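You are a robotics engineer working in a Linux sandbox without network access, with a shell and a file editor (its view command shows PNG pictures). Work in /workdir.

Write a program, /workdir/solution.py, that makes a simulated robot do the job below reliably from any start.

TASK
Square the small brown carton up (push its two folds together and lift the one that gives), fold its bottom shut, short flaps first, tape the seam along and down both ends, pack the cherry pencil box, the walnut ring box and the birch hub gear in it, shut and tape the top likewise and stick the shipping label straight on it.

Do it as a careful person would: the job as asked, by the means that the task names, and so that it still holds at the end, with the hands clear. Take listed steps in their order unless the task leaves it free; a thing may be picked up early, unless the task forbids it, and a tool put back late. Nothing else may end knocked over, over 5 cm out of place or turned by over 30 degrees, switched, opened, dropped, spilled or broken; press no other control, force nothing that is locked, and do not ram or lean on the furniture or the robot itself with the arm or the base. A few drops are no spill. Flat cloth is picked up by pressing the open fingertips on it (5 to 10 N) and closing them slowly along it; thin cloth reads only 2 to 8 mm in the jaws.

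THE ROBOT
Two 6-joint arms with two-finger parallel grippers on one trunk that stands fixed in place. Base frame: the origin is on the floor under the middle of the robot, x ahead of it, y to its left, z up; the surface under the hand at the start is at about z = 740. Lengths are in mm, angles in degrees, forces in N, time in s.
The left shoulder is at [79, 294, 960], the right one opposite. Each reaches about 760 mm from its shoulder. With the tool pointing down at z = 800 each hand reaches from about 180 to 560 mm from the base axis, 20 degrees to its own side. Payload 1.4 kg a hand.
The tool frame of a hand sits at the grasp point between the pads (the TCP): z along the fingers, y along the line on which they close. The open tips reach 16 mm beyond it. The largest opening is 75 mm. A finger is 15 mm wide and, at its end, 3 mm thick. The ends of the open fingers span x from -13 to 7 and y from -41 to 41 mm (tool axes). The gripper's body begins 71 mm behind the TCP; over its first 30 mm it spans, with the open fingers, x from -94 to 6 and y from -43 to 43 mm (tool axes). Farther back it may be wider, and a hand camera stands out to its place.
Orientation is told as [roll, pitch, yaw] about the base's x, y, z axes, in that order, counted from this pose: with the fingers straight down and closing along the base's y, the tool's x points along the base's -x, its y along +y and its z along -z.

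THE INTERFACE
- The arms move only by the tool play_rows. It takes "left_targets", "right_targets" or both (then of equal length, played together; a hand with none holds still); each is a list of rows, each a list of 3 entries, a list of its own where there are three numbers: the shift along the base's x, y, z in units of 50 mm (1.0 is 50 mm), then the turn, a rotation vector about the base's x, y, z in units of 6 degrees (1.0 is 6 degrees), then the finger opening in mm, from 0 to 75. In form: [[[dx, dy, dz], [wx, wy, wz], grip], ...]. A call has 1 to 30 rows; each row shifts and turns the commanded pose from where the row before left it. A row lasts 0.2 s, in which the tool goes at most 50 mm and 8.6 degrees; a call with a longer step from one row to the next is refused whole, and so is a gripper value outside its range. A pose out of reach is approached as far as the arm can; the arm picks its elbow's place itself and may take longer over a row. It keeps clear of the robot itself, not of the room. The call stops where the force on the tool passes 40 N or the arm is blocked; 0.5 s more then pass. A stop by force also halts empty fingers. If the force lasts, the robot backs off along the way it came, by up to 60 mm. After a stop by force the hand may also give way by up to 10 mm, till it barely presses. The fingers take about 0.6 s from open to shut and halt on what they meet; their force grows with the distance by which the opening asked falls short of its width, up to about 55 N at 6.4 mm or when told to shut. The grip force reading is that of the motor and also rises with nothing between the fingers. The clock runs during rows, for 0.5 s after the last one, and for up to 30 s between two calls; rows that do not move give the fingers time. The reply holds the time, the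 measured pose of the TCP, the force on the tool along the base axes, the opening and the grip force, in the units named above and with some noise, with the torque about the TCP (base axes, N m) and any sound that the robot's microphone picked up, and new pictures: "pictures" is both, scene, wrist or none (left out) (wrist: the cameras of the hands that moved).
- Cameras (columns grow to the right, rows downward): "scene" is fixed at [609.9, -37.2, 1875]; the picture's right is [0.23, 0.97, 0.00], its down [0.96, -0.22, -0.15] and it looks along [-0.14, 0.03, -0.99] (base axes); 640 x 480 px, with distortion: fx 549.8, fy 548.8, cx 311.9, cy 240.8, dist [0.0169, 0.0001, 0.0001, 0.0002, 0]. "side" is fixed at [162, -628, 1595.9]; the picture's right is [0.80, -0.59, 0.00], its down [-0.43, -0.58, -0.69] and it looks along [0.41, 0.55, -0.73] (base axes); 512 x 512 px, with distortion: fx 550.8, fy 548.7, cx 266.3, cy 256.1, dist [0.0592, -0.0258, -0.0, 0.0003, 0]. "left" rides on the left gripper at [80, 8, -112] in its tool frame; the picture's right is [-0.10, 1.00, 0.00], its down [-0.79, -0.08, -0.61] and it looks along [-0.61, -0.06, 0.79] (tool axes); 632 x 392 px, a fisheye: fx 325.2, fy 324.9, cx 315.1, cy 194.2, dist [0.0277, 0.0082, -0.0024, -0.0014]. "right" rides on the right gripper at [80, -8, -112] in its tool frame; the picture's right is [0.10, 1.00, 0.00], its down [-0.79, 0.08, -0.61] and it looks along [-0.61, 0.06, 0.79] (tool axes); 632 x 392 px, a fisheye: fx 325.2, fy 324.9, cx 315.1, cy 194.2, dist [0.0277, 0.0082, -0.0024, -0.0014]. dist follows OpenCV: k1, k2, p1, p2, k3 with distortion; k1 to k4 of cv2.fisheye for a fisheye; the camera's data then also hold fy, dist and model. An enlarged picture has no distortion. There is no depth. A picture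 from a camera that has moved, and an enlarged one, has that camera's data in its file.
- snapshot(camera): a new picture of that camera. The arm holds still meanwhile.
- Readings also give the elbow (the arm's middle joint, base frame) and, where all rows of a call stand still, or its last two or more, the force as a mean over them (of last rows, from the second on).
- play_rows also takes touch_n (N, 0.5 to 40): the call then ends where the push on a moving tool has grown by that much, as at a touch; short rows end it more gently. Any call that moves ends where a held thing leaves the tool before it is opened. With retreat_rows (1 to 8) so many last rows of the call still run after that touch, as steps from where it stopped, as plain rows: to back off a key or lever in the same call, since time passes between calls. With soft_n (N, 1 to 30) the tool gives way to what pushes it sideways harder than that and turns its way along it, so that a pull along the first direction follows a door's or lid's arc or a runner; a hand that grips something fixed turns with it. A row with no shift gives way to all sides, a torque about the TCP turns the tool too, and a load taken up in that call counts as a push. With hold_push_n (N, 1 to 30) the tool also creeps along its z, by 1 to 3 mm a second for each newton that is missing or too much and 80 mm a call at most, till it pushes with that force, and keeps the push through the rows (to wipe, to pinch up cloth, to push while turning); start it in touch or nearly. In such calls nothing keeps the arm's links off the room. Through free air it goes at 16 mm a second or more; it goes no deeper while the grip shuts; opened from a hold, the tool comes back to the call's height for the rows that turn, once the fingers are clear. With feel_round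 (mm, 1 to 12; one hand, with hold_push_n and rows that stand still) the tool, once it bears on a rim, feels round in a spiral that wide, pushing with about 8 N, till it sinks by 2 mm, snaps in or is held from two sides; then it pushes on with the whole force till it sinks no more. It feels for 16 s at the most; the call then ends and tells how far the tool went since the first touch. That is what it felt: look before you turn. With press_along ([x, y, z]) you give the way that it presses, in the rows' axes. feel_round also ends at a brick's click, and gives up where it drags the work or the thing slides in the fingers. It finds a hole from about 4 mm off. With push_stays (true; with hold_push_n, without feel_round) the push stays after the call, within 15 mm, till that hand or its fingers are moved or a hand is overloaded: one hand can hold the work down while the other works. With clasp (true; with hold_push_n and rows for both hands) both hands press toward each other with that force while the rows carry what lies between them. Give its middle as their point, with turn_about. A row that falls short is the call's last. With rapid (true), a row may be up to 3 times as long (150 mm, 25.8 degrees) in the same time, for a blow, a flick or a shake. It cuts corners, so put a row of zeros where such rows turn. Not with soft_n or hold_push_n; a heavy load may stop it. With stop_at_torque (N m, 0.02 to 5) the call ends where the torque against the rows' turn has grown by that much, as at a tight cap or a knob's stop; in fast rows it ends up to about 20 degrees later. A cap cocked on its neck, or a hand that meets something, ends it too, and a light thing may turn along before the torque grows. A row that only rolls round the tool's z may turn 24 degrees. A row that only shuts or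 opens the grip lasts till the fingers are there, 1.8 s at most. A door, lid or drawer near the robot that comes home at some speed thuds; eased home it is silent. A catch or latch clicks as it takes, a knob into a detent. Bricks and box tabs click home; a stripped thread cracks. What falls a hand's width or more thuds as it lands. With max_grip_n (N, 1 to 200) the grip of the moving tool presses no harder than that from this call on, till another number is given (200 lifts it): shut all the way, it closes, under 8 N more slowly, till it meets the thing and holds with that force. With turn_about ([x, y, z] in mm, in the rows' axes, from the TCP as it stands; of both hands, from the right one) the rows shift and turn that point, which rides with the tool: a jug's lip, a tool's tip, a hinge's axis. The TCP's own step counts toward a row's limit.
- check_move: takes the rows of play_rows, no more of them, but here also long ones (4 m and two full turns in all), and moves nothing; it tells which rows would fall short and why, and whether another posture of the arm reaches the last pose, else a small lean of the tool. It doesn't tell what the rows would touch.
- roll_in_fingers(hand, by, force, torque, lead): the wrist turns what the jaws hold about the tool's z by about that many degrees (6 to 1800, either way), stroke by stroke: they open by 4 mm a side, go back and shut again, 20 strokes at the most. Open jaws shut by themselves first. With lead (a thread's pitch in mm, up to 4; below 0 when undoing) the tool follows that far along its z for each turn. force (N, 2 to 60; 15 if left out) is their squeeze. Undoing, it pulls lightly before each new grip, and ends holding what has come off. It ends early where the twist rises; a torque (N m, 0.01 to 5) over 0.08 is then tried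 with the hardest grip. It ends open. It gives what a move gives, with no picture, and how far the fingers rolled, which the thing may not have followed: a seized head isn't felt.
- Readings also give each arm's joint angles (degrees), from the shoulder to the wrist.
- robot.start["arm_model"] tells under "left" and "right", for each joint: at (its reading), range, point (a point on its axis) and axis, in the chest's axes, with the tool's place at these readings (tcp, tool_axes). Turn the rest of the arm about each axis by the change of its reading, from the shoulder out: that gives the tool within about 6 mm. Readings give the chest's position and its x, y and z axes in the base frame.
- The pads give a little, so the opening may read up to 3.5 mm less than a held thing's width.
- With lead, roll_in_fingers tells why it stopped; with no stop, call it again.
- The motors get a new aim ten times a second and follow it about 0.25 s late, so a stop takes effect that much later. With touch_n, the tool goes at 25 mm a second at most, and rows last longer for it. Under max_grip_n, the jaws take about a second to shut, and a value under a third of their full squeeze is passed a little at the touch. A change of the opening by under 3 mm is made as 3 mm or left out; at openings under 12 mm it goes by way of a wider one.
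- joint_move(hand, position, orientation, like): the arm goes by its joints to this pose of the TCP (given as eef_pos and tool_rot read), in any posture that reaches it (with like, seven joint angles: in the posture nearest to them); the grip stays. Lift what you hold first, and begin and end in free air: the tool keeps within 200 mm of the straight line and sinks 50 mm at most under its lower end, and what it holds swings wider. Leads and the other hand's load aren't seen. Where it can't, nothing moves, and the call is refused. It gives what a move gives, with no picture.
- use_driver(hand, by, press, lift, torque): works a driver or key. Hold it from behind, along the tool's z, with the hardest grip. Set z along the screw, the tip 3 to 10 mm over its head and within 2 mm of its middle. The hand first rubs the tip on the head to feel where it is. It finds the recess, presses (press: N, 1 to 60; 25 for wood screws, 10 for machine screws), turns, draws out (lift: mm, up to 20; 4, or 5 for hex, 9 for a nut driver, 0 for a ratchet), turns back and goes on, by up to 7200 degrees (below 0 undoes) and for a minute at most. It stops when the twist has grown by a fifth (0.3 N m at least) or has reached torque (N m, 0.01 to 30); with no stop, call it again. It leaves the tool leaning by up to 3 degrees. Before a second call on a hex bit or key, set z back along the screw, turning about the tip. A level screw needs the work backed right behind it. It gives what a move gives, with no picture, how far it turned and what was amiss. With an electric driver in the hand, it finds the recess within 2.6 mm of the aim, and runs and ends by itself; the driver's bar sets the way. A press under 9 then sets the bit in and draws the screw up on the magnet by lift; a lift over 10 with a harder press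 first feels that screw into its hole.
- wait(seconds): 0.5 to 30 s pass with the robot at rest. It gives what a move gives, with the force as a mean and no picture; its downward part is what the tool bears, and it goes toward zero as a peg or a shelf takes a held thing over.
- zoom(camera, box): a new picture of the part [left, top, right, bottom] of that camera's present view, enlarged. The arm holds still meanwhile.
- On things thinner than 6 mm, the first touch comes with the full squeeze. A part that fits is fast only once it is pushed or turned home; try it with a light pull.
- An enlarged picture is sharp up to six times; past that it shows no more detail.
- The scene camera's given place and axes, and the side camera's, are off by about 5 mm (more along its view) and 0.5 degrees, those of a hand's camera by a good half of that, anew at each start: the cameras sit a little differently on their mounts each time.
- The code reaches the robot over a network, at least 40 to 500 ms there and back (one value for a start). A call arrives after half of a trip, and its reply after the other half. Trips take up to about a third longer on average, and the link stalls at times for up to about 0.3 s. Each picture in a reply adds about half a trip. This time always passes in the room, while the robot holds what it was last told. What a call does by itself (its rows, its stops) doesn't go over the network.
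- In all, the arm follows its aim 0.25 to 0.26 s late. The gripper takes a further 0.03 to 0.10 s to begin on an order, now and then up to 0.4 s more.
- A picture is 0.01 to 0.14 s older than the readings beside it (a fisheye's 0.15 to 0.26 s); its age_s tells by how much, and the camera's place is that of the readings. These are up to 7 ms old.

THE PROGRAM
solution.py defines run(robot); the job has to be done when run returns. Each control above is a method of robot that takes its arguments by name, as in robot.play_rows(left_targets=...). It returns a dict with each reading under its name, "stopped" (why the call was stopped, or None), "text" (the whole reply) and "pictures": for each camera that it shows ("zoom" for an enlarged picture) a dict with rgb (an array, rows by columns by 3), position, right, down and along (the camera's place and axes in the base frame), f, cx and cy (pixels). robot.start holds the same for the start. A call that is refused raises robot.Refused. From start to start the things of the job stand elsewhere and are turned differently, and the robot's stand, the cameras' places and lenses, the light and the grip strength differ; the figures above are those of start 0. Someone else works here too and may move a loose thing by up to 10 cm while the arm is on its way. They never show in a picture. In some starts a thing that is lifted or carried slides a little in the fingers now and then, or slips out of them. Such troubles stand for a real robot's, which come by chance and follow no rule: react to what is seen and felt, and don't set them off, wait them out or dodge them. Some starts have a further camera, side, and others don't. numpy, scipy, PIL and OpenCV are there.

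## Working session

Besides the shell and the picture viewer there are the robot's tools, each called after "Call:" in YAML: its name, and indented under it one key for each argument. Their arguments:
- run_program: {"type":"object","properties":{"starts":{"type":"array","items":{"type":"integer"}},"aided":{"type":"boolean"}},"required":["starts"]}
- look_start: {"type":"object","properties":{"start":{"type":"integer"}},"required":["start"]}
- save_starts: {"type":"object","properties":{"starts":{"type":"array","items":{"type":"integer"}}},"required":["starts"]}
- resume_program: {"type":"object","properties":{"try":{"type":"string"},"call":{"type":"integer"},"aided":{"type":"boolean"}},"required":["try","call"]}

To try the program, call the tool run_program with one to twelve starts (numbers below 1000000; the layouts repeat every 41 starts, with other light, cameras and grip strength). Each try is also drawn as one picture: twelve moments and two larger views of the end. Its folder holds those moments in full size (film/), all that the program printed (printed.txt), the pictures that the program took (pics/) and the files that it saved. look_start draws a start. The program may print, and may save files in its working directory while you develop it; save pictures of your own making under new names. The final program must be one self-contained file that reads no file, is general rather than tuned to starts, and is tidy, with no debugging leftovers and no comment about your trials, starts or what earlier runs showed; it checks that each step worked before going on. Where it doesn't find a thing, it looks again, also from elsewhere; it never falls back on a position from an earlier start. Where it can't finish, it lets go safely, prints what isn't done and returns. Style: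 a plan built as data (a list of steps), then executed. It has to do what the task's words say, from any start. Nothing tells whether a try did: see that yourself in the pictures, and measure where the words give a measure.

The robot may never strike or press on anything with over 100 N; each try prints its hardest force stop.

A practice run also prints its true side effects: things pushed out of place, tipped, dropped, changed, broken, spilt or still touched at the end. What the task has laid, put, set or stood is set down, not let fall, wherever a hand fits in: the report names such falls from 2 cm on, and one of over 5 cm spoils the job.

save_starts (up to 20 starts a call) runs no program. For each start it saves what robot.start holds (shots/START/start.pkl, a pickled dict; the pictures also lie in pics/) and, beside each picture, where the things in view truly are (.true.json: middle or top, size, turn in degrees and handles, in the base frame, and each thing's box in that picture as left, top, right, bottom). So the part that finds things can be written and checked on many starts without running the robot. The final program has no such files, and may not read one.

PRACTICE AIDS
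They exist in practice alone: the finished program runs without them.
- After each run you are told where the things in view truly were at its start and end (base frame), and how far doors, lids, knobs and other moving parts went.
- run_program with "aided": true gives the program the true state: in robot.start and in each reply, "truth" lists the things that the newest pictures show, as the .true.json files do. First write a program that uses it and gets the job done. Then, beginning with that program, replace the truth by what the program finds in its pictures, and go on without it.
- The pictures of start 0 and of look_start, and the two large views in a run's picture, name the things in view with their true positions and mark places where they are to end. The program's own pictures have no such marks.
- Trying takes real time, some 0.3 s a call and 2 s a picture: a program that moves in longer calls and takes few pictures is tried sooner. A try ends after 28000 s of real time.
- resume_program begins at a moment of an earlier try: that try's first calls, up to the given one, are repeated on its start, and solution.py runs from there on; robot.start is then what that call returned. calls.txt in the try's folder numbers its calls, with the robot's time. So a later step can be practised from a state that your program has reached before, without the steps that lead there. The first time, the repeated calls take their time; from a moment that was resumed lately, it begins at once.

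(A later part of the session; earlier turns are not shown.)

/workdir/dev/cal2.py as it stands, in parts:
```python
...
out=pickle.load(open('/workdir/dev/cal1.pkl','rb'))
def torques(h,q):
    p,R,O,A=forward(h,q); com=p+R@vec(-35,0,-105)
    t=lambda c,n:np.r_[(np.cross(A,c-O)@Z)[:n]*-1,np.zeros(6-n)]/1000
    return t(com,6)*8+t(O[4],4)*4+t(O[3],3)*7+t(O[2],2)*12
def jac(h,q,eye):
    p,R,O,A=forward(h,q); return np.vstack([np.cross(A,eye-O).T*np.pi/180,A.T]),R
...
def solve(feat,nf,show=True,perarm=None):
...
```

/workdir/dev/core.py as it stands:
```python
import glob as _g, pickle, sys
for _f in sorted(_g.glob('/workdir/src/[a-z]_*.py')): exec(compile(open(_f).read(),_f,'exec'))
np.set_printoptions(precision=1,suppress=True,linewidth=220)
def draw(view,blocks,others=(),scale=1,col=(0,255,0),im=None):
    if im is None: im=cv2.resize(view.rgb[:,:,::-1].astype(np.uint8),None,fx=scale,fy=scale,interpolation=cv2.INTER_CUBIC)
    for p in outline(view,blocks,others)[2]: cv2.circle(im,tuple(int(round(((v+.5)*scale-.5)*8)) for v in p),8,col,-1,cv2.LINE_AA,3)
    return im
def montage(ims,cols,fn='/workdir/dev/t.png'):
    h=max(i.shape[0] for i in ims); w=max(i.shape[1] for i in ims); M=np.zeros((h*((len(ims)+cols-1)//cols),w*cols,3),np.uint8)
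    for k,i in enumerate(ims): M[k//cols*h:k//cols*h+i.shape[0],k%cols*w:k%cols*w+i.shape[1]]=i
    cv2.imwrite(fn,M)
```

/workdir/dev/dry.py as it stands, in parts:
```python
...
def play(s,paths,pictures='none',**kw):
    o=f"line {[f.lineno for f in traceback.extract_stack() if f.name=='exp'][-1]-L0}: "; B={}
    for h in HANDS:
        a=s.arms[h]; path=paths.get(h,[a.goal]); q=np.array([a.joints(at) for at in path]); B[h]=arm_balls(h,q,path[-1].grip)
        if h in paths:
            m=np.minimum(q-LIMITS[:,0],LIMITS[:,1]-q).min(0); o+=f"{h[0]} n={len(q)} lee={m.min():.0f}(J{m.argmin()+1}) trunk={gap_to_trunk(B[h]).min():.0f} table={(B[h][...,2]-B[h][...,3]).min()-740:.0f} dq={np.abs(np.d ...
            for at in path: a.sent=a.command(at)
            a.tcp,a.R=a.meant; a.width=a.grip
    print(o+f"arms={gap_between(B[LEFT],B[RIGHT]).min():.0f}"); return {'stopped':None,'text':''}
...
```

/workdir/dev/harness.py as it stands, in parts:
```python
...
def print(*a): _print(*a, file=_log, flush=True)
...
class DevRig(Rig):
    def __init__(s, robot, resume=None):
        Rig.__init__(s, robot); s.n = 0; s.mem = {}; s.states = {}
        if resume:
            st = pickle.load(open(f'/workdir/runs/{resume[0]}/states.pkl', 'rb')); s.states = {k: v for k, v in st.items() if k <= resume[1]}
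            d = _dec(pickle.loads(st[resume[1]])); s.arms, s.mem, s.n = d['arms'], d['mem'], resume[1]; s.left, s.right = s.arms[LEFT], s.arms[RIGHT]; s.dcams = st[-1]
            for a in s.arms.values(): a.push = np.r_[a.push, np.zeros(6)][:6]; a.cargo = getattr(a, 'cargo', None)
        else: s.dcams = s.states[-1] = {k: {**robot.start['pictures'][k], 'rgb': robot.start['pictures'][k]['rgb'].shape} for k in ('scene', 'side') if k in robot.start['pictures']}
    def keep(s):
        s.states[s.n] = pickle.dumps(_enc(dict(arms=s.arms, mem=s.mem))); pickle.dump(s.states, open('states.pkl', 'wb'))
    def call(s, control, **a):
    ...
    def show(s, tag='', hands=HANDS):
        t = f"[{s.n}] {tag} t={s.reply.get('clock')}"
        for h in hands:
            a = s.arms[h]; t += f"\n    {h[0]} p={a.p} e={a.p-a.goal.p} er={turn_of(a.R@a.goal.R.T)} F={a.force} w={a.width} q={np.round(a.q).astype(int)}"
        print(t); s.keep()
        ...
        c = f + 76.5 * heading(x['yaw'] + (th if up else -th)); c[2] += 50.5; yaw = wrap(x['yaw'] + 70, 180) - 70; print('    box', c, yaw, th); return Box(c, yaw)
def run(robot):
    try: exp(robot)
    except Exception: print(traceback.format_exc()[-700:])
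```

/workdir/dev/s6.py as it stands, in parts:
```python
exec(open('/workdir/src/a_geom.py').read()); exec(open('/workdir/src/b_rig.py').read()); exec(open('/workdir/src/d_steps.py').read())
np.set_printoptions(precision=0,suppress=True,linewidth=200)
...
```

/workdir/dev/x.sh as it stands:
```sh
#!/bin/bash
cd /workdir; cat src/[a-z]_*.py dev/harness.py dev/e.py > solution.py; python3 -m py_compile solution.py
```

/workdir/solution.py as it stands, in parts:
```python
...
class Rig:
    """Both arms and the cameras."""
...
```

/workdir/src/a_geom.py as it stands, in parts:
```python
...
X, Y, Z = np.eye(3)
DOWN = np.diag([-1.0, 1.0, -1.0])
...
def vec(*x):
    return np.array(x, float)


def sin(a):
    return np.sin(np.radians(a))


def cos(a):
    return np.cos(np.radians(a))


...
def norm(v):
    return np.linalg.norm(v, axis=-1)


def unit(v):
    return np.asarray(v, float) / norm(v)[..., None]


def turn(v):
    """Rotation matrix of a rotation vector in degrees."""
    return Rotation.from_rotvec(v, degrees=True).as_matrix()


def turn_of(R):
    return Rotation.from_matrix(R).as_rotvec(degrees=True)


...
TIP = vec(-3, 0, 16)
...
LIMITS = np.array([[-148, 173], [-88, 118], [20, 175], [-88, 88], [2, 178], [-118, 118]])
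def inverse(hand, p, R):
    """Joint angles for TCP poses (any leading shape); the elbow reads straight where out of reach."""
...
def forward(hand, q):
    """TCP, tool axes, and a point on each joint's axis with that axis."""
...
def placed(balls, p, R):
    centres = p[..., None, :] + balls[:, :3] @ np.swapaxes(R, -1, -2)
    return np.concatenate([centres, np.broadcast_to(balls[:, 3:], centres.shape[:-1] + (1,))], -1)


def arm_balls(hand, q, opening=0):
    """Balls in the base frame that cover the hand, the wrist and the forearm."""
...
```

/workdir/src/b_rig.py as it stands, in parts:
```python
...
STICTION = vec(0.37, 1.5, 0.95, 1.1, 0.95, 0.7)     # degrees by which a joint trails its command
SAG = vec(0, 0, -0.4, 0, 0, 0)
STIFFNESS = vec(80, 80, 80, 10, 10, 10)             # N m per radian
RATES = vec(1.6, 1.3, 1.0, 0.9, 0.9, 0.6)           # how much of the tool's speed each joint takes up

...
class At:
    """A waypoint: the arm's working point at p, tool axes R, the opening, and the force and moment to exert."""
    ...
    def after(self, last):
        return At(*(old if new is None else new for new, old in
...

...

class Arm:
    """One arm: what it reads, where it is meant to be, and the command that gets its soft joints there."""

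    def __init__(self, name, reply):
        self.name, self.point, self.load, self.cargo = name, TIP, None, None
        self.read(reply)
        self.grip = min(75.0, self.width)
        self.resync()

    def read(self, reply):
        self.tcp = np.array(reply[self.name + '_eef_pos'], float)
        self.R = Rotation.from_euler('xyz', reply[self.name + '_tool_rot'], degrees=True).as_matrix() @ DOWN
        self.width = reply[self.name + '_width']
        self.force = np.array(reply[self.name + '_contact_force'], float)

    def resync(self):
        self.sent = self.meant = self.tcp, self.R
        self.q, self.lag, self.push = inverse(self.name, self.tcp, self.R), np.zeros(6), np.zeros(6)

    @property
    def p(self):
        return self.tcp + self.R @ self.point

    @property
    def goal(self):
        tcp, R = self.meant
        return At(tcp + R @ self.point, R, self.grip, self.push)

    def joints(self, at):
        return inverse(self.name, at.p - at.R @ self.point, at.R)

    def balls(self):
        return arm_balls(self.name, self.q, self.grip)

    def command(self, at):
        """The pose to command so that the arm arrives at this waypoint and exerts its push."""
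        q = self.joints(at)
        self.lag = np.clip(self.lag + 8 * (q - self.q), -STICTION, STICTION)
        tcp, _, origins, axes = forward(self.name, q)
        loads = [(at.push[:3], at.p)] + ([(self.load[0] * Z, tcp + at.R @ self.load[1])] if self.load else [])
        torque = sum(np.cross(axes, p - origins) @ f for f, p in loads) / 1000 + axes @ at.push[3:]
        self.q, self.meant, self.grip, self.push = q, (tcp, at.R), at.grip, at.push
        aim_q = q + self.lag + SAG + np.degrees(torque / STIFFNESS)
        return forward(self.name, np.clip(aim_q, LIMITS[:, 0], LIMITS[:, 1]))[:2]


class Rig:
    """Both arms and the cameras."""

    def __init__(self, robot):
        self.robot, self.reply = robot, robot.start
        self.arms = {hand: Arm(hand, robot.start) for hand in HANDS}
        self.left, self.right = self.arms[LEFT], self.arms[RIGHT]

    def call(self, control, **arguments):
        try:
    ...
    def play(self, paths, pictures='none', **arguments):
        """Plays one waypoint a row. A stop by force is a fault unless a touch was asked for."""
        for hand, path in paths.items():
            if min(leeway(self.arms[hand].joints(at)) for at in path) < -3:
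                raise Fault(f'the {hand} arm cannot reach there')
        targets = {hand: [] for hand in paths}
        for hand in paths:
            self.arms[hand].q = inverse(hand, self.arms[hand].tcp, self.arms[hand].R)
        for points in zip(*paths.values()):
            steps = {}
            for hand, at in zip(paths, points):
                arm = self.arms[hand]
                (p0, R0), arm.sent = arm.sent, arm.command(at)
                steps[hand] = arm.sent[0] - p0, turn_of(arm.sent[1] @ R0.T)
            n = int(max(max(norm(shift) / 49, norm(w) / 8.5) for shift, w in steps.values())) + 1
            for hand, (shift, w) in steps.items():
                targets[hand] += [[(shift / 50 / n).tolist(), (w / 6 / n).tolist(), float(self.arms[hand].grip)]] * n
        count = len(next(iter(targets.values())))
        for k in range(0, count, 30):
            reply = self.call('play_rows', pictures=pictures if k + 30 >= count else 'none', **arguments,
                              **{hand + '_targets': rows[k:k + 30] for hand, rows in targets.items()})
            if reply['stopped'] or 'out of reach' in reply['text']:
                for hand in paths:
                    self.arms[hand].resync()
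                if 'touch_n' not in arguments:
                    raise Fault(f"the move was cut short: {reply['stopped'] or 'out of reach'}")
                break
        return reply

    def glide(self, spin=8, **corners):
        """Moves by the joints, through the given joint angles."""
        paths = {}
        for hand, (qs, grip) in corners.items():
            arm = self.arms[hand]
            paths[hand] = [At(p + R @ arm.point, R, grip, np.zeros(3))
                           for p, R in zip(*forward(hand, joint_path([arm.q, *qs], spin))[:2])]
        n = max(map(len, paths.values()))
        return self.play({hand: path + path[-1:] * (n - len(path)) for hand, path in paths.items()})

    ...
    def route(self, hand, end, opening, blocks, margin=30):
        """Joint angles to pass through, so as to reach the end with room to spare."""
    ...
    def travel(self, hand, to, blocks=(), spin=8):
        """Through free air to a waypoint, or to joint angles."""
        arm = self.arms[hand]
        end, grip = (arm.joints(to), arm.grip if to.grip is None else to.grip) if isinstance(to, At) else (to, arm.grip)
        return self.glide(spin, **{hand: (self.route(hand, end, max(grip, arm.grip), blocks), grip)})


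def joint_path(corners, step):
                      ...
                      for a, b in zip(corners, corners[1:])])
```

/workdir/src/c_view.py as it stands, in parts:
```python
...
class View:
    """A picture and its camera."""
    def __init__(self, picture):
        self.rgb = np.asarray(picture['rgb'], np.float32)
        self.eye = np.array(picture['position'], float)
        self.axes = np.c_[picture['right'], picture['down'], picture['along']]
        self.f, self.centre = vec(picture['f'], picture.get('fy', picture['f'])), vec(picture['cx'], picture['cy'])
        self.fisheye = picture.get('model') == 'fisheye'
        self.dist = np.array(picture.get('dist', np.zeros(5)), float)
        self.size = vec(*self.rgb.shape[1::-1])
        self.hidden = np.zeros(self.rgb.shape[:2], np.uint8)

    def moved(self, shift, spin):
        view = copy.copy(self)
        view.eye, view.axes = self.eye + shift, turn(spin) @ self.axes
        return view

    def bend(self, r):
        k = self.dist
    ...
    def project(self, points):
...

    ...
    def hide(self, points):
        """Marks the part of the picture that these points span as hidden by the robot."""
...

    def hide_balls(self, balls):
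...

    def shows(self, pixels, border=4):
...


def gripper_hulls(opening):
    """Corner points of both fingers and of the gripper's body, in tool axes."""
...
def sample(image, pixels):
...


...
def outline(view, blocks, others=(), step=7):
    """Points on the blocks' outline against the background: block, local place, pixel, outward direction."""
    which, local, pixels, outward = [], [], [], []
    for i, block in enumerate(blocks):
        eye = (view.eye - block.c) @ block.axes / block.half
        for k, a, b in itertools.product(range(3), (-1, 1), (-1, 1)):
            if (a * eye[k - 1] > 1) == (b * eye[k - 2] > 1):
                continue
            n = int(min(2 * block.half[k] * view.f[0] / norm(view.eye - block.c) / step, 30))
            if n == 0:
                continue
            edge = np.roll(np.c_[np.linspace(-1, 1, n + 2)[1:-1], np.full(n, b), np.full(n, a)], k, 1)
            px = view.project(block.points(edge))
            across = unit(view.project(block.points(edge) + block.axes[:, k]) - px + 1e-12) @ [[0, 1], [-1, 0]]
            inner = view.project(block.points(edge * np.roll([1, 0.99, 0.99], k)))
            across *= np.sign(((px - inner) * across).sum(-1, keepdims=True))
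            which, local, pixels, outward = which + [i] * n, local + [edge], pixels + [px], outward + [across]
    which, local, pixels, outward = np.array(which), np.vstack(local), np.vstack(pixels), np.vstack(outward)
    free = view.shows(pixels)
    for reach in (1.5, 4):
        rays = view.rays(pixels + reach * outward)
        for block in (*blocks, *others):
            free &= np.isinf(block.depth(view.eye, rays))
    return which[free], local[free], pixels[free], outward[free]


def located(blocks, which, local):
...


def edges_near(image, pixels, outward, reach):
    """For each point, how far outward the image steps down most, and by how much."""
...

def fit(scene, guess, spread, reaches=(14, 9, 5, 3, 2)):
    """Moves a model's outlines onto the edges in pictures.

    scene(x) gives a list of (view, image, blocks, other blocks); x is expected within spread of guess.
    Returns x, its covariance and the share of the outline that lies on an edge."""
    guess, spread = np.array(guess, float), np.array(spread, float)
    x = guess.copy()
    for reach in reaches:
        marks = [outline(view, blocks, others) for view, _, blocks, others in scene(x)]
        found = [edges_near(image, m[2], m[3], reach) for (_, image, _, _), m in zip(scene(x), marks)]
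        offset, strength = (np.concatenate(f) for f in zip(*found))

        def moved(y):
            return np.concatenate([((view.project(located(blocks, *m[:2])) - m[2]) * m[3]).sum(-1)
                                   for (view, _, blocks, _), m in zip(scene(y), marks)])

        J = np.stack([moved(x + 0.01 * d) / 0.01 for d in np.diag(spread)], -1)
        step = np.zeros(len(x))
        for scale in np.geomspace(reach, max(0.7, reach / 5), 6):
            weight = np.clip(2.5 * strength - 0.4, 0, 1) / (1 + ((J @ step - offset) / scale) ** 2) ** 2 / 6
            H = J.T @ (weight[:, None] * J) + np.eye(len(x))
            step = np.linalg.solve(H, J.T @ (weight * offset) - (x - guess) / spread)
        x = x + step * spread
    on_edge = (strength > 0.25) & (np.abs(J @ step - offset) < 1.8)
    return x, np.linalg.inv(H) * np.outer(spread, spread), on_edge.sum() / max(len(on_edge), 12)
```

View /workdir/dev/t.png

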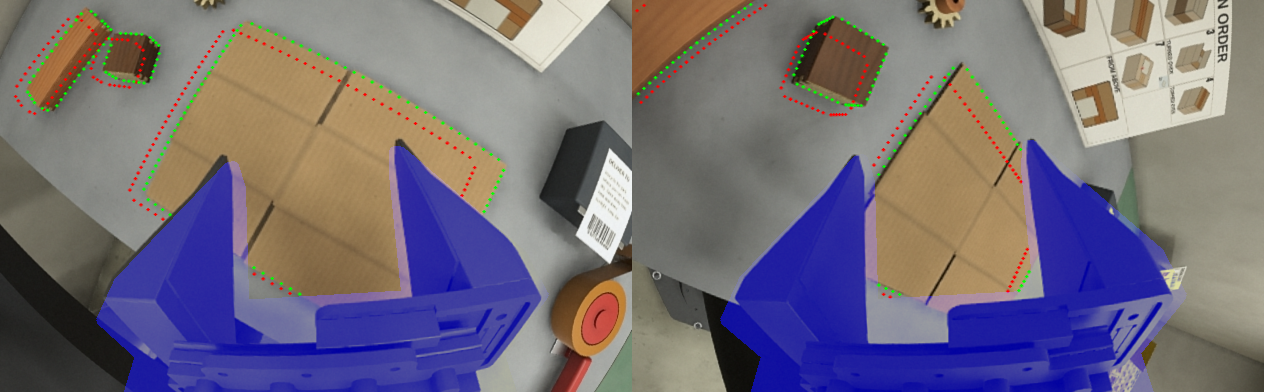

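```bash
cd /workdir; cat > dev/cal4.py <<'EOF'
__name__='x'; exec(open('/workdir/dev/cal2.py').read())
def skew(v): return np.array([[0,-v[2],v[1]],[v[2],0,-v[0]],[-v[1],v[0],0]])
def cols(h,q,d,eye):
    J,R=jac(h,q,eye); p,_,O,A=forward(h,q); t=torques(h,q); z=np.zeros((3,3)); k=np.pi/180
    rot=lambda ax,o:np.vstack([np.cross(ax.T,eye-o).T*k,ax])
    tr=lambda ax:np.vstack([ax,0*ax])
    return dict(off=J,comp=J*t,play=J*(d['lag']/STICTION),tooltr=tr(R),camrot=rot(R,eye),basetr=tr(np.eye(3)),baserot=rot(np.eye(3),O[0]),
      toolrot=rot(R,p),links=tr(np.c_[unit(O[2]-O[1]),unit(O[3]-O[2]),unit(O[4]-O[3])]),sin=J*sin(q),cos=J*cos(q),slope=J*(q-vec(30,15,105,35,90,0))/57,
      foretw=rot(unit(O[3]-O[2])[:,None],O[3]),table=np.c_[tr(np.eye(3)[:,:2]),rot(Z[:,None],vec(430,-80,740))])
D={}
for st in out:
    for h,q,y,cov,good,eye,d in out[st]:
        if good>0.6: D.setdefault((st,h),[]).append((cols(h,q,d,eye),y,cov*0.5+np.diag([1,1,1,.02,.02,.02]),eye,d))
SH=dict(comp=vec(0,.04,-.2,1.0,.85,0),play=vec(-.12,-.2,.14,-.5,-.62,-.73))
def system(L,pri):
    A=np.array([np.hstack([c[k]*np.asarray(s) for k,s in pri.items()]) for c,*_ in L]); b=np.array([y-sum(c[k]@v for k,v in SH.items()) for c,y,*_ in L]); return A,b
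def evidence(pri,show=False):
    tot=0
    for key,L in D.items():
        A,b=system(L,pri); Wt=np.array([np.linalg.inv(np.linalg.cholesky(l[2])) for l in L]); A=Wt@A; b=(Wt@b[...,None])[...,0]; w=np.ones(len(b))
        for it in range(6):
            H=np.einsum('k,kia,kib->ab',w,A,A)+np.eye(A.shape[2]); x=np.linalg.solve(H,np.einsum('k,kia,ki->a',w,A,b)); r=((A@x-b)**2).sum(1); w=1/(1+r/20)
        tot+=(20*np.log(1+r/20)).sum()+x@x+np.linalg.slogdet(H)[1]
        if show:
            i=0; o=''
            for k,s in pri.items(): n=L[0][0][k].shape[1]; o+=f' {k}{np.round(x[i:i+n]*s,1)}'; i+=n
            print(key,round(np.median(r),1),o)
    return round(tot)
P=dict(off=vec(1.2,1,1.2,2,2,2),tooltr=2.,camrot=.25,table=vec(.5,.5,.3))
if __name__=='x':
  print('base',evidence(P))
  for k,s in dict(tooltr=6.,basetr=6.,baserot=1.,toolrot=1.,links=6.,slope=1.,foretw=1.,play=vec(.1,.1,.1,.3,.3,.3),comp=vec(0,.05,.1,.7,.7,0)).items(): print(k,evidence({**P,k:s}))
  print('sincos',evidence({**P,'sin':1.,'cos':1.}))
  P2={**P,'play':vec(.1,.1,.1,.3,.3,.3)}
  for k,s in dict(tooltr=6.,basetr=6.,baserot=1.,toolrot=1.,links=6.,slope=1.,foretw=1.,comp=vec(0,.05,.1,.7,.7,0)).items(): print('play+',k,evidence({**P2,k:s}))
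  evidence({**P2,'tooltr':6.,'basetr':6.,'links':6.},True)
EOF
python3 dev/cal4.py
```

```text
base 2525
tooltr 2485
basetr 2386
baserot 2429
toolrot 2548
links 2455
slope 2401
foretw 2547
play 2342
comp 2387
sincos 2341
play+ tooltr 2307
play+ basetr 2264
play+ baserot 2290
play+ toolrot 2367
play+ links 2322
play+ slope 2337
play+ foretw 2362
play+ comp 2281
(22, 'left') 11.4  off[-1.1  0.2 -0.3  4.6 -2.2 -0.4] tooltr[-6.6  1.1  7.4] camrot[-0.3  0.   0. ] table[ 0.1  0.  -0.1] play[ 0.1 -0.1  0.1  0.1  0.3  0.3] basetr[ 8.8  3.  -2.5] links[ 2.7 -0.5  0.7]
(22, 'right') 7.9  off[-0.8  1.1 -0.3  1.  -1.3  2. ] tooltr[ 5.2 -2.1 -4. ] camrot[-0.2 -0.3  0. ] table[ 0. -0.  0.] play[0.1 0.  0.  0.4 0.4 0.3] basetr[ 0.5 -2.7 -2.9] links[ 1.7 -2.  -2.3]
(36, 'left') 24.9  off[-0.3 -0.5  1.4  1.1  1.3  0.4] tooltr[ 0.4  1.4 -1. ] camrot[ 0.   0.4 -0. ] table[ 0. -0.  0.] play[-0.1 -0.1 -0.1 -0.5 -0.3 -0.5] basetr[ 2.8 -2.3  1.5] links[1.5 2.9 2.9]
(36, 'right') 5.8  off[0.5 0.1 0.  2.5 0.8 2.4] tooltr[ 3.1 -0.6 -0.9] camrot[-0.2  0.   0. ] table[ 0.  -0.   0.2] play[ 0.   0.  -0.  -0.   0.3  0.2] basetr[ 5.5 -4.7  0.9] links[-4.1  1.1 -3.5]
(39, 'left') 26.7  off[-1.8 -0.   0.2  4.3 -2.2 -0.9] tooltr[ 3.6  4.2 -8.8] camrot[-0.2 -0.5 -0. ] table[ 0.  -0.   0.1] play[-0.2 -0.1 -0.  -0.  -0.2 -0.1] basetr[ 7.2 -6.5 -9.2] links[ 1.2 -0.1  5.6]
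(39, 'right') 15.5  off[-0.7 -0.6  1.7 -2.2 -2.8  0.2] tooltr[ 4.8  0.8 -5.7] camrot[-0.1  0.3 -0. ] table[-0. -0.  0.] play[ 0.   0.1 -0.  -0.3 -0.4 -0.1] basetr[-2.2 -5.2  2.8] links[ 0.3 -2.   3.7]
(21, 'left') 12.8  off[ 0.3  0.6  0.2 -0.3  0.3 -4. ] tooltr[ 3.4 -5.7 -1.1] camrot[ 0.1 -0.1  0.1] table[-0.  0. -0.] play[-0.   0.1  0.  -0.2  0.   0.1] basetr[-0.1  1.3  5.4] links[-2.8  3.5  1.1]
(21, 'right') 8.4  off[-1.3  0.9  0.6 -1.7 -2.7 -1.2] tooltr[ 5.   0.2 -2.3] camrot[ 0.1  0.  -0. ] table[-0.  -0.  -0.1] play[-0.   0.1  0.1  0.1 -0.  -0.3] basetr[-4.7 -2.5  6.4] links[ 3.7 -1.7  4.1]
```

```bash
cd /workdir; cat > dev/cal5.py <<'EOF'
s=open('/workdir/dev/cal4.py').read(); exec(s[:s.index("if __name__=='x':")])
rs=np.random.default_rng(0)
def tipmap(l): 
    d=l[4]; tip=d['tcp']+d['R']@TIP; return np.c_[np.eye(3),-skew(tip-l[3])*np.pi/180]
raw=np.array([tipmap(l)@l[1] for L in D.values() for l in L]); print('raw mean',raw.mean(0),'sd',raw.std(0),'meas sd',np.sqrt(np.median([np.diag(tipmap(l)@l[2]@tipmap(l).T) for L in D.values() for l in L],0)))
for key,L in D.items(): r=np.array([tipmap(l)@l[1] for l in L]); print(key,r.mean(0),r.std(0),'rot',np.mean([norm(l[1][3:]) for l in L]).round(1))
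for name,pri in dict(off=dict(off=vec(1.2,1,1.2,2,2,2),camrot=.3),tr=dict(off=vec(1.2,.8,.8,2,2,2),camrot=.3,basetr=4.,tooltr=4.),play=dict(off=vec(1.2,.8,.8,2,2,2),camrot=.3,basetr=4.,tooltr=4.,play=vec(.1,.1,.1,.3,.3,.3))).items():
  for n in (0,1,2,4,8):
    E=[]
    for key,L in D.items():
        A,b=system(L,pri); C=np.array([l[2]+l[0]['off']@np.diag(vec(.15,.15,.15,.4,.4,.4)**2)@l[0]['off'].T for l in L]); Ci=np.linalg.inv(C)
        for rep in range(10):
            i=rs.permutation(len(L)); a=i[:n]; H=np.einsum('kia,kij,kjb->ab',A[a],Ci[a],A[a])+np.eye(A.shape[2]); x=np.linalg.solve(H,np.einsum('kia,kij,kj->a',A[a],Ci[a],b[a]))
            E+=[np.r_[tipmap(L[j])@(b[j]-A[j]@x),(b[j]-A[j]@x)[3:]] for j in i[n:]]
    print(name,n,'robust sd',np.median(np.abs(E),0)*1.48,'95%',np.percentile(np.abs(E),95,0))
EOF
python3 dev/cal5.py
```

```text
raw mean [-0.88  0.12 -3.1 ] sd [5.29 7.41 8.06] meas sd [2.41 2.4  2.61]
(22, 'left') [  3.78   6.38 -11.11] [5.49 8.66 7.67] rot 4.0
(22, 'right') [-3.42 -5.82 -1.22] [3.34 2.75 4.24] rot 3.0
(36, 'left') [ 1.98  3.72 -7.8 ] [3.98 4.5  4.95] rot 3.1
(36, 'right') [-1.91 -6.17  0.42] [4.07 3.37 4.66] rot 2.8
(39, 'left') [  1.42   8.39 -11.39] [4.76 6.23 7.47] rot 4.3
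(39, 'right') [-3.92 -1.01  1.93] [5.54 6.49 6.41] rot 3.4
(21, 'left') [-0.57 -1.4  -0.18] [3.1  5.57 4.  ] rot 4.3
(21, 'right') [-4.14 -2.07  3.54] [4.94 4.04 6.53] rot 2.6
off 0 robust sd [6.22 8.05 7.59 2.53 2.43 1.7 ] 95% [11.61 16.21 18.42  3.61  3.92  3.68]
off 1 robust sd [5.62 6.19 6.23 1.41 1.45 1.09] 95% [12.78 13.53 11.6   2.84  2.98  2.37]
off 2 robust sd [5.42 5.6  5.73 1.05 1.07 0.91] 95% [12.19 13.7  11.29  2.29  2.28  2.05]
off 4 robust sd [4.78 5.17 4.56 0.94 0.95 0.78] 95% [10.74 12.01  9.39  1.97  2.12  1.99]
off 8 robust sd [4.3  5.11 4.81 0.94 0.87 0.7 ] 95% [ 9.94 11.97  8.89  1.78  2.    2.01]
tr 0 robust sd [6.22 8.05 7.59 2.53 2.43 1.7 ] 95% [11.61 16.21 18.42  3.61  3.92  3.68]
tr 1 robust sd [5.21 5.67 5.57 1.23 1.21 1.05] 95% [11.17 13.07 10.64  2.62  2.36  2.38]
tr 2 robust sd [4.54 4.82 4.35 1.05 1.01 0.85] 95% [ 9.94 10.8   8.4   2.16  2.05  2.08]
tr 4 robust sd [4.13 4.2  3.97 0.92 0.94 0.75] 95% [8.57 9.14 7.8  1.94 1.88 1.94]
tr 8 robust sd [3.56 3.69 3.66 0.93 0.83 0.67] 95% [7.37 8.4  7.21 1.84 1.78 1.8 ]
play 0 robust sd [6.22 8.05 7.59 2.53 2.43 1.7 ] 95% [11.61 16.21 18.42  3.61  3.92  3.68]
play 1 robust sd [5.2  5.75 5.51 1.22 1.29 1.06] 95% [11.39 11.78 10.76  2.46  2.36  2.35]
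play 2 robust sd [4.38 4.83 4.52 0.95 1.02 0.88] 95% [ 9.12 10.97  8.48  2.04  1.93  2.03]
play 4 robust sd [3.98 3.94 3.95 0.91 0.97 0.73] 95% [8.21 8.56 7.42 1.87 1.82 1.84]
play 8 robust sd [3.59 3.71 3.81 0.87 0.9  0.69] 95% [7.75 7.97 6.99 1.8  1.79 1.73]
```

```bash
cd /workdir
for r in 023 026 029; do echo "#### $r"; sed -n '/^def exp/,$p' runs/${r}_start22/solution.py; cut -c1-200 runs/${r}_start22/log.txt | grep -v "^    [lr] p" | head -24; done
cat > dev/cal6.py <<'EOF'
__name__='x'; exec(open('/workdir/dev/cal2.py').read())
import io,contextlib
FLEX=vec(.05,.05,.05,1,.9,1); PLAY=vec(.12,.1,0,.5,.62,.73)
for st in out:
    for i,(h,q,y,cov,good,eye,d) in enumerate(out[st]): out[st][i]=(h,q,y-jac(h,q,eye)[0]@(FLEX*torques(h,q)-PLAY*d['lag']/STICTION),cov,good,eye,d)
solve(lambda h,q,d:np.eye(6),6,False)
import json
print(np.array([json.load(open(f'/workdir/shots/{k}/pics/000_scene.json'))['position']+[json.load(open(f'/workdir/shots/{k}/pics/000_scene.json'))['f']] for k in range(40)]).round().astype(int).T)
EOF
python3 dev/cal6.py
```

```text
#### 023
def exp(robot):
    b = DevRig(robot); L,R_=b.left,b.right; O=0*Z
    C=vec(445,52,740); U=heading(-90); V=np.cross(Z,U)
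    def P(u,v,z): return C+u*U+v*V+z*Z
    def see(n,c=None): b.dlook('scene',P(50,0,80) if c is None else c,520,n); b.carton()
    Rl=turn(-22*V)@tool(0); Rr=lambda t: turn(np.interp(t,[28,70,90],[0,5,20])*V)@tool(0)
    b.glide(left=At(P(-122,0,90),Rl,0),right=At(P(280,0,90),Rr(0),0))
    b.move(left=At(P(-122,0,15)),right=At(P(280,0,15)))
    b.move(8,left=At(P(-122,0,-5)),right=At(P(280,0,-8))); b.show('table')
    zr=R_.p[2]-740
    b.move(8,left=At(L.p,push=-24*Z+10*U),right=At(P(252,0,zr+4)))
    b.move(rows=4,right=At(P(250,0,zr+4),push=-14*U))
    b.move(rows=4,right=At(push=-22*U)); b.show('pushed')
    C=C-14*U
    def arc(t): return P(116+150*cos(t),0,1+150*sin(t)-np.interp(t,[10,60],[0,18]))
    b.move(rows=4,right=At(arc(9)))
    b.move(right=[At(arc(t),Rr(t),0,-np.interp(t,[10,16,25,35,60,75],[22,20,14,10,4,2])*U) for t in (11,13,16,20,25,30,35,40,45,50,55,60,65,70,75,80,84)]); b.show('up'); see('up')
    b.move(right=[At(arc(t),Rr(t),0,O) for t in (70,55,40,25)]+[At(arc(20)+40*U)]+[At(arc(20)+40*U+150*Z)])
    b.move(rows=3,left=At(push=O)); b.move(left=At(P(-130,0,120))); see('rest'); b.show('rest')
    t=b.truth(); C=vec(*t['small brown carton']['centre'][:2],740); yaw=t['small brown carton']['yaw']; th=t['left wall']['now']
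    b.mem.update(C=C,yaw=yaw,th=th); b.keep()
[3] table t=5.8
[6] pushed t=10.7
[8] up t=16.4
    C [445.0, 68.0, 743.0] yaw -90.0 tilt 1 bbf=0 fbf=0 lbf=0 rbf=-0 btf=0 ltf=0 rtf=-0 bw=99 lw=81 rw=81
    C [443.0, 68.0, 742.0] yaw -91.0 tilt 0 fbf=0 lbf=0 rbf=-0 btf=0 ftf=0 ltf=0 rtf=-0 bw=154 lw=26 rw=26
[13] rest t=None
#### 026
def exp(robot):
    b = DevRig(robot,('023_start22',13)); L,R_=b.left,b.right; O=0*Z
    C,yaw,th=b.mem['C'],b.mem['yaw'],b.mem['th']; ug=95; gam=30; C2=vec(410,0,740); yaw2=-75
    def see(n,c): b.dlook('scene',c,520,n); b.carton()
    def pose(ph,t,dz=0,g=None,back=0,be=0):
        U=heading(yaw+t*(yaw2-yaw)); V=np.cross(Z,U); a=5+150*sin(th); Q=turn(-U*ph)
        H0=C+ug*heading(yaw)-50.5*heading(yaw+90)+a*Z; H1=C2+(ug-75*cos(th))*heading(yaw2)+a/2*heading(yaw2+90)
        H=H0+t*(H1-H0); H[2]=740+(Q@(-177*V+a*Z))[2]
        d=turn(-U*(ph+be))@V; R=aim(cos(gam)*d+sin(gam)*U,-U)
        return At(H-52*(Q@V)+dz*Z-back*d,R,g)
    b.glide(left=pose(0,0,70,55,25,38),right=At(vec(300,-400,950),tool(-20,20),0))
    b.move(left=[pose(0,0,-8,55,25,38)]); b.show('pre',[LEFT])
    b.move(10,left=pose(0,0,-4,55,-8,38)); b.show('in',[LEFT]); b.dlook(LEFT,0,0,'in')
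    b.move(rows=5,left=pose(0,0,15,0,-4,38)); b.show('shut',[LEFT]); see('shut',C+60*Z)
    b.move(20,left=[pose(38,0.1,25),pose(60,.6,25),pose(90,1,25)]); b.show('90',[LEFT]); see('90',C2+100*Z)
    b.move(8,left=pose(90,1,-3)); b.show('down',[LEFT]); see('down',C2+100*Z)
    b.move(rows=3,left=At(grip=30)); b.move(left=At(L.goal.p-70*L.goal.R[:,2])); b.glide(left=At(vec(350,280,950),tool(0,20),40)); see('free',C2+100*Z)
    b.dlook('side',C2+100*Z,520,'s')
[15] pre t=30.9
[16] in t=32.5
[18] shut t=34.6
    C [445.0, 73.0, 770.0] yaw -93.0 tilt 14 bbf=-24 fbf=0 lbf=0 rbf=0 btf=-1 ftf=2 rtf=1 bw=178 lw=2 rw=2
[20] 90 t=39.3
    C [357.0, 45.0, 885.0] yaw -75.0 tilt 84 bbf=-10 fbf=0 lbf=0 rbf=0 btf=-1 ftf=1 ltf=-1 bw=147 lw=33 rw=33
[22] down t=41.2
    C [355.0, 51.0, 868.0] yaw -75.0 tilt 89 bbf=-7 fbf=0 lbf=0 rbf=0 btf=-1 ftf=1 ltf=-1 bw=152 lw=28 rw=28
    C [359.0, 54.0, 866.0] yaw -75.0 tilt 90 bbf=-8 fbf=0 lbf=0 rbf=0 ftf=1 ltf=-1 bw=152 lw=28 rw=28
#### 029
def exp(robot):
    b = DevRig(robot,('026_start22',28)); L,R_=b.left,b.right; O=0*Z
    M0=vec(410,-1,866); M1=vec(410,0,866)
    def see(n,c=M1): b.dlook('scene',c,520,n); b.carton()
    def pose(th,extra=0,dz=0,t=1):
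        D=heading(-63.7+t*(-70+63.7)); N=np.cross(Z,D); M=M0+t*(M1-M0); d=np.sqrt(220**2+150**2+66000*cos(th))/2+2+extra; o={}
        for h in HANDS:
            n=SIDE[h]*D; f=cos(52)*N-sin(52)*Z
            o[h]=At(M-n*(d+3)+30*f+dz*Z,aim(cos(17)*f+sin(17)*n,-sin(52)*N-cos(52)*Z),0)
        return o
    def seq(*ps): return {h:[p[h] for p in ps] for h in HANDS}
    b.glide(**pose(28,45,60,0))
    b.move(**pose(28,25,0,0)); b.move(10,**pose(28,5,0,0)); b.show('at'); see('at')
    b.move(8,**seq(pose(45,t=.2),pose(60,t=.4),pose(90))); b.show('90'); see('90')
    b.move(8,**pose(130)); b.show('130'); see('130')
    b.move(10,**pose(55)); b.show('rel'); see('rel')
    b.move(10,**pose(148)); b.show('148'); see('148')
    b.move(10,**pose(65)); b.show('rel'); see('rel')
[31] at t=53.2
    C [359.0, 54.0, 866.0] yaw -75.0 tilt 90 bbf=-8 lbf=0 rbf=0 btf=-1 ftf=1 ltf=-1 rtf=1 bw=152 lw=28 rw=28
[33] 90 t=55.9
    C [341.0, 22.0, 867.0] yaw -102.0 tilt 90 bbf=-8 lbf=0 rbf=0 btf=0 ftf=-0 ltf=-1 rtf=1 bw=94 lw=86 rw=86
[35] 130 t=58.4
    C [342.0, -17.0, 866.0] yaw -112.0 tilt 90 bbf=-8 lbf=4 rbf=0 btf=0 ftf=-0 ltf=-1 rtf=1 bw=52 lw=128 rw=128
[37] rel t=61.3
    C [338.0, 21.0, 866.0] yaw -101.0 tilt 90 bbf=-8 lbf=2 rbf=0 btf=0 ftf=-0 ltf=-1 rtf=1 bw=96 lw=84 rw=84
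[39] 148 t=64.6
    C [349.0, -22.0, 866.0] yaw -115.0 tilt 90 fbf=0 lbf=7 rbf=0 btf=2 ftf=-0 ltf=-1 rtf=1 bw=45 lw=135 rw=135
[41] rel t=67.7
    C [338.0, 17.0, 866.0] yaw -106.0 tilt 90 bbf=-8 lbf=1 rbf=0 btf=1 ftf=0 ltf=-1 rtf=1 bw=87 lw=93 rw=93
median chi2 22.2 n 126
 shared [[-0.95  0.06 -0.57  0.96 -1.07 -0.46]] 
  +- [[0.71 0.71 0.71 0.71 0.71 0.71]]
[[ 610  108  -93 -143  408  -25  332  253  312  172  210  170  220    5  634  411  154   56  161  -60  185   35  226  485  170   55  240  259  165  656  267  209  102  -19  683  331  185  252  163  211]
 [ -37   24  -36   70    1  144  -98   86 -169  100  287   92  149  -37   32  215  190  231  139  243  242  212   97    4  311  -49  108  170  -57  108 -170  369  275  -73  -79 -339  -29  124  -65   48]
 [1875 1866 2064 2139 1867 2044 1839 1810 1841 1876 1768 1777 1868 1482 1828 2182 1787 1809 1788 2108 1770 1842 1829 1836 1848 1834 1744 1842 1858 1737 1839 1758 1806 1833 1801 1786 1845 1858 1854 1808]
 [ 550  564  654  654  528  654  572  558  611  654  592  626  454  327  537  620  591  654  614  654  519  654  531  571  525  638  545  491  476  537  599  470  582  654  487  654  579  548  506  560]]
```

```bash
cd /workdir; python3 - <<'EOF'
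s=open('src/b_rig.py').read()
s=s.replace('''RATES = vec(''','''FLEX = vec(0.05, 0.05, 0.05, 1.0, 0.9, 1.0)         # degrees per N m that the motors do not read
PLAY = vec(0.12, 0.1, 0, 0.5, 0.62, 0.73)           # degrees of backlash to either side
RATES = vec(''',1)
old=s[s.index('class Arm:'):s.index('class Rig:')]
new='''class Arm:
    """One arm: what it reads, where it truly is, and the command that gets its soft joints to a waypoint.

    Its error holds joint offsets, passing joint offsets, a shift of its foot, a shift of its hand
    and a turn of its camera; the pictures tell what they are."""

    DOUBT = np.r_[1.2, 0.8, 0.8, 2, 2, 2, 0.15, 0.15, 0.15, 0.4, 0.4, 0.4, [4] * 6, [0.3] * 3]

    def __init__(self, name, reply):
        self.name, self.point, self.load, self.cargo = name, TIP, None, None
        self.error = np.zeros(21)
        self.read(reply)
        self.grip = min(75.0, self.width)
        self.resync()

    def read(self, reply):
        R = Rotation.from_euler('xyz', reply[self.name + '_tool_rot'], degrees=True).as_matrix() @ DOWN
        self.reading = np.array(reply[self.name + '_eef_pos'], float), R
        self.width = reply[self.name + '_width']
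        self.force = np.array(reply[self.name + '_contact_force'], float)

    def resync(self):
        self.sent, self.lag = self.reading, np.zeros(6)
        self.give = FLEX * self.torques(inverse(self.name, *self.reading), np.zeros(6))[0]
        self.q, self.push = self.angles(), np.zeros(6)

    def angles(self, error=None):
        error = self.error if error is None else error
        return inverse(self.name, *self.reading) + error[:6] + error[6:12] + self.give

    def pose(self, q=None, error=None):
        """The true TCP and tool axes, as the arm stands or at other joint angles."""
        error = self.error if error is None else error
        tcp, R = forward(self.name, self.angles(error) if q is None else q)[:2]
        return tcp + error[12:15] + R @ error[15:18], R

    def at(self, q, push=(0, 0, 0)):
        tcp, R = self.pose(q)
        return At(tcp + R @ self.point, R, self.grip, push)

    @property
    def now(self):
        return self.at(self.angles(), self.push)

    @property
    def goal(self):
        return self.at(self.q, self.push)

    def joints(self, at):
        return inverse(self.name, at.p - at.R @ (self.point + self.error[15:18]) - self.error[12:15], at.R)

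    def leeway(self, at):
        return leeway(self.joints(at) - self.error[:6])

    def balls(self):
        balls = arm_balls(self.name, self.q, self.grip)
        return balls if self.cargo is None else np.vstack([balls, placed(self.cargo, *self.pose(self.q))])

    def torques(self, q, push):
        """What the arm's own weight puts on each joint, and what each exerts for the load and the push."""
        tcp, R, origins, axes = forward(self.name, q)

        def moment(force, p):
            return np.cross(axes, p - origins) @ force / 1000

        own = moment(-8 * Z, tcp + R @ vec(-35, 0, -105)) + moment(-4 * Z, origins[4]) * (np.arange(6) < 4)
        exerted = moment(push[:3], tcp + R @ self.point) + axes @ push[3:]
        if self.load:
            exerted += moment(self.load[0] * Z, tcp + R @ self.load[1])
        return own, exerted

    def command(self, at):
        """The pose to command so that the arm arrives at this waypoint and exerts its push."""
        q = self.joints(at)
        self.lag = np.clip(self.lag + 8 * (q - self.q), -STICTION, STICTION)
        own, exerted = self.torques(q, at.push)
        self.give = FLEX * (own - exerted) - PLAY * np.clip(self.lag / STICTION + exerted / 0.2, -1, 1)
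        self.q, self.grip, self.push = q, at.grip, at.push
        q = q - self.error[:6] - self.error[6:12] - self.give + self.lag + SAG + np.degrees(exerted / STIFFNESS)
        return forward(self.name, np.clip(q, LIMITS[:, 0], LIMITS[:, 1]))[:2]

    def believe(self, error):
        self.q = self.q + (error - self.error)[:12].reshape(2, 6).sum(0)
        self.error = error


'''
s=s.replace(old,new)
s=s.replace("if min(leeway(self.arms[hand].joints(at)) for at in path) < -3:","if min(map(self.arms[hand].leeway, path)) < -3:")
s=s.replace("self.arms[hand].q = inverse(hand, self.arms[hand].tcp, self.arms[hand].R)","self.arms[hand].q = self.arms[hand].angles()")
s=s.replace('''            paths[hand] = [At(p + R @ arm.point, R, grip, np.zeros(3))
                           for p, R in zip(*forward(hand, joint_path([arm.q, *qs], spin))[:2])]
''','''            paths[hand] = [At(grip=grip).after(arm.at(q)) for q in joint_path([arm.q, *qs], spin)]
''')
s=s.replace("        self.left, self.right = self.arms[LEFT], self.arms[RIGHT]\n","""        self.left, self.right = self.arms[LEFT], self.arms[RIGHT]
        self.eyes = Eyes(self)
""")
s=s.replace("        return self.glide(spin, **{hand: (self.route(","        self.eyes.forget(hand)\n        return self.glide(spin, **{hand: (self.route(")
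open('src/b_rig.py','w').write(s)

s=open('src/c_view.py').read()
s=s.replace("        self.hidden = np.zeros(self.rgb.shape[:2], np.uint8)\n","        self.hidden = np.zeros(self.rgb.shape[:2], np.uint8)\n        self.images = {}\n\n    def image(self, kind):\n        if kind not in self.images:\n            self.images[kind] = kind(self.rgb)\n        return self.images[kind]\n")
s=s[:s.index('def fit(')]+'''def search(view, model, guesses, reach, kind=warmth, others=(), step=8):
    """The best of the guesses, each shifted over the table (its first two numbers), and how well it does."""
    line = np.arange(-(reach // step), reach // step + 1) * step
    shifts = np.array([(x, y, 0) for x in line for y in line], float)
    bare, best = copy.copy(view), (-1, guesses[0])
    bare.hidden = np.zeros_like(view.hidden)
    for guess in guesses:
        blocks = model(guess)
        which, local, _, outward = outline(bare, blocks, others, step=12)
        points, across = located(blocks, which, local) + shifts[:, None], 0.8 * step * outward @ view.axes[:, :2].T
        inner, outer = view.project(points - across), view.project(points + across)
        shown = view.shows(inner) & view.shows(outer)
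        drop = sample(view.image(kind), inner) - sample(view.image(kind), outer)
        score = (np.where(shown, drop, 0.3).sum(1) / (len(which) + 5))
        if score.max() > best[0]:
            best = score.max(), np.r_[guess[:2] + shifts[score.argmax(), :2], guess[2:]]
    return best[::-1]


def fit(views, model, guess, spread, sway, kind=warmth, others=(), reaches=(14, 9, 5, 3, 2)):
    """Moves a model's outline onto the edges in the views, whose cameras may move as sway allows.

    The unknowns are counted in standard deviations. Returns them, their covariance, and for each view
    how many points of the outline it shows and how many of those lie on an edge."""
    n = len(guess)

    def scene(s):
        moves = (sway @ s[n:]).reshape(-1, 6)
        return model(guess + spread * s[:n]), [view.moved(move[:3], move[3:]) for view, move in zip(views, moves)]

    def shifts(s):
        blocks, moved = scene(s)
        return np.concatenate([((view.project(located(blocks, *m[:2])) - m[2]) * m[3]).sum(-1)
                               for view, m in zip(moved, marks)])

    s = np.zeros(n + sway.shape[1])
    for reach in reaches:
        blocks, moved = scene(s)
        marks = [outline(view, blocks, others) for view in moved]
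        found = [edges_near(view.image(kind), m[2], m[3], reach) for view, m in zip(views, marks)]
        offset, strength = (np.concatenate(f) for f in zip(*found))
        J = np.stack([shifts(s + d) / 0.01 for d in 0.01 * np.eye(len(s))], -1)
        step = np.zeros(len(s))
        for scale in np.geomspace(reach, max(1, reach / 5), 6):
            weight = np.clip(2.5 * strength - 0.4, 0, 1) / (1 + ((J @ step - offset) / scale) ** 2) ** 2 / 6
            H = J.T @ (weight[:, None] * J) + np.eye(len(s))
            step = np.linalg.solve(H, J.T @ (weight * offset) - s)
        s = s + step
    on_edge = np.split((strength > 0.25) & (np.abs(J @ step - offset) < 2.5), np.cumsum([len(m[0]) for m in marks])[:-1])
    return s, np.linalg.inv(H), np.array([(len(e), e.sum()) for e in on_edge])


class Eyes:
    """Takes pictures, finds things in them, and learns on the way how the cameras and the arms are off."""

    PART = {'scene': slice(0, 6), LEFT: slice(6, 27), RIGHT: slice(27, 48)}

    def __init__(self, rig):
        self.rig, self.scene_error = rig, np.zeros(6)
        self.doubt = np.diag(np.r_[4, 4, 7, 0.4, 0.4, 0.4, Arm.DOUBT, Arm.DOUBT] ** 2)
        self.scene = View(rig.robot.start['pictures']['scene'])

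    @property
    def error(self):
        return np.r_[self.scene_error, self.rig.left.error, self.rig.right.error]

    def forget(self, hand):
        """The passing joint offsets do not outlast a long move."""
        passing = self.PART[hand].start + np.arange(6, 12)
        self.doubt[passing], self.doubt[:, passing] = 0, 0
        self.doubt[passing, passing] = Arm.DOUBT[6:12] ** 2
        self.rig.arms[hand].believe(self.rig.arms[hand].error * (np.arange(21) // 6 != 1))

    def look(self, camera='scene', around=None, size=None):
        """A new view; that of the scene camera may be enlarged to show so many millimetres around a point."""
        if around is None:
            view = View(self.rig.call('snapshot', camera=camera)['pictures'][camera])
        else:
            whole = self.scene
            half = min(size / 2 * whole.f[0] / norm(around - whole.eye), whole.size[1] / 2) * whole.size / whole.size[1]
            middle = np.clip(whole.project(around), half, whole.size - half)
            box = [int(v) for v in (*(middle - half), *(middle + half))]
            view = View(self.rig.call('zoom', camera=camera, box=box)['pictures']['zoom'])

        def placement(error):
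            if camera == 'scene':
                return view.eye + error[:3], turn(error[3:6]) @ view.axes
            arm, error = self.rig.arms[camera], error[self.PART[camera]]
            (tcp, R), (read_tcp, read_R) = arm.pose(error=error), arm.reading
            return tcp + R @ read_R.T @ (view.eye - read_tcp), R @ turn(error[18:]) @ read_R.T @ view.axes

        eye, axes = placement(self.error)
        nudged = [placement(self.error + d) for d in 0.01 * np.eye(48)]
        view.response = np.array([np.r_[e - eye, turn_of(a @ axes.T)] for e, a in nudged]).T / 0.01
        view.eye, view.axes, view.error = eye, axes, self.error
        for hand, arm in self.rig.arms.items():
            tcp, R = arm.pose()
            if hand == camera:
                for hull in gripper_hulls(arm.width):
                    view.hide(tcp + hull @ R.T)
            else:
                view.hide_balls(arm_balls(hand, arm.angles(), arm.width) + (0, 0, 0, 4))
            if arm.cargo is not None:
                view.hide_balls(placed(arm.cargo, tcp, R))
        return view

    def updated(self, view):
        move = view.response @ (self.error - view.error)
        return view.moved(move[:3], move[3:])

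    def locate(self, views, model, guess, spread, learn=True, least=0.55, **options):
        """The model's numbers that fit the views, or None where they do not show it."""
        guess, spread, n = np.array(guess, float), np.array(spread, float), len(guess)
        root = np.linalg.cholesky(self.doubt + 1e-9 * np.eye(48))
        U, S, Vt = np.linalg.svd(np.vstack([view.response for view in views]) @ root, full_matrices=False)
        s, covariance, counts = fit([self.updated(view) for view in views], model, guess, spread, U * S, **options)
        shown, on_edge = counts.T
        self.last = s, covariance, counts
        if on_edge.sum() < max(12, least * shown.sum()):
            return None
        if learn and (on_edge >= (least - 0.1) * shown).all() and norm(s[n:]) < 3 + len(s[n:]) ** 0.5:
            basis = root @ Vt.T
            error = self.error + basis @ s[n:]
            self.doubt -= basis @ (np.eye(len(S)) - covariance[n:, n:]) @ basis.T
            self.scene_error = error[:6]
            for hand, arm in self.rig.arms.items():
                arm.believe(error[self.PART[hand]])
        return guess + spread * s[:n]
'''
s=s.replace('''    which, local, pixels, outward = np.array(which), np.vstack(local)''','''    if not which:
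        return np.zeros(0, int), np.zeros((0, 3)), np.zeros((0, 2)), np.zeros((0, 2))
    which, local, pixels, outward = np.array(which), np.vstack(local)''')
open('src/c_view.py','w').write(s)

s=open('dev/harness.py').read()
s=s.replace("s.left, s.right = s.arms[LEFT], s.arms[RIGHT]; s.dcams = st[-1]\n            for a in s.arms.values(): a.push = np.r_[a.push, np.zeros(6)][:6]; a.cargo = getattr(a, 'cargo', None)\n","s.left, s.right = s.arms[LEFT], s.arms[RIGHT]; s.dcams = st[-1]; s.eyes.scene_error, s.eyes.doubt = d['eyes']\n")
s=s.replace("        Rig.__init__(s, robot); s.n = 0","        if resume: robot.start['pictures'] = pickle.load(open(f'/workdir/shots/{resume[0].split(\"start\")[1]}/start.pkl', 'rb'))['pictures']\n        Rig.__init__(s, robot); s.n = 0")
s=s.replace("dict(arms=s.arms, mem=s.mem)","dict(arms=s.arms, mem=s.mem, eyes=(s.eyes.scene_error, s.eyes.doubt))")
s=s.replace("p={a.p} e={a.p-a.goal.p} er={turn_of(a.R@a.goal.R.T)}","p={a.now.p} e={a.now.p-a.goal.p} er={turn_of(a.now.R@a.goal.R.T)}")
s=s.replace("def run(robot):",'''    def sketch(s, views, blocks, name, others=()):
        for k, v in enumerate(views):
            v = s.eyes.updated(v); im = np.ascontiguousarray(v.rgb[:, :, ::-1].astype(np.uint8))
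            for p in outline(v, blocks, others)[2]: cv2.circle(im, tuple(int(round(c * 8)) for c in p), 9, (0, 255, 0), -1, cv2.LINE_AA, 3)
            cv2.imwrite(f'v{s.n:03d}_{name}{k}.png', im)
def run(robot):''')
open('dev/harness.py','w').write(s)
s=open('dev/dry.py').read()
s=s.replace("a.tcp,a.R=a.meant; a.width=a.grip","a.reading=forward(h,a.q-a.error[:6]-a.error[6:12]-a.give)[:2]; a.width=a.grip")
open('dev/dry.py','w').write(s)
EOF
cat src/d_steps.py | head -20
```

```text
# ----------------------------------------------------------------------------- the carton

LENGTH, WIDTH, FLAP, STEP = 220.0, 150.0, 76.0, 4.0     # the short flaps hinge a STEP below the long ones


class Box:
    """The standing carton: the middle of its rim, and the heading from its left end to its right."""

    def __init__(self, c, yaw):
        self.c, self.yaw = np.asarray(c, float), yaw
        self.u, self.w = heading(yaw), heading(yaw + 90)

    def at(self, along, across, up=0):
        return self.c + along * self.u + across * self.w + up * Z


def both(*poses):
    return {hand: [pose[hand] for pose in poses] for hand in poses[0]}
```

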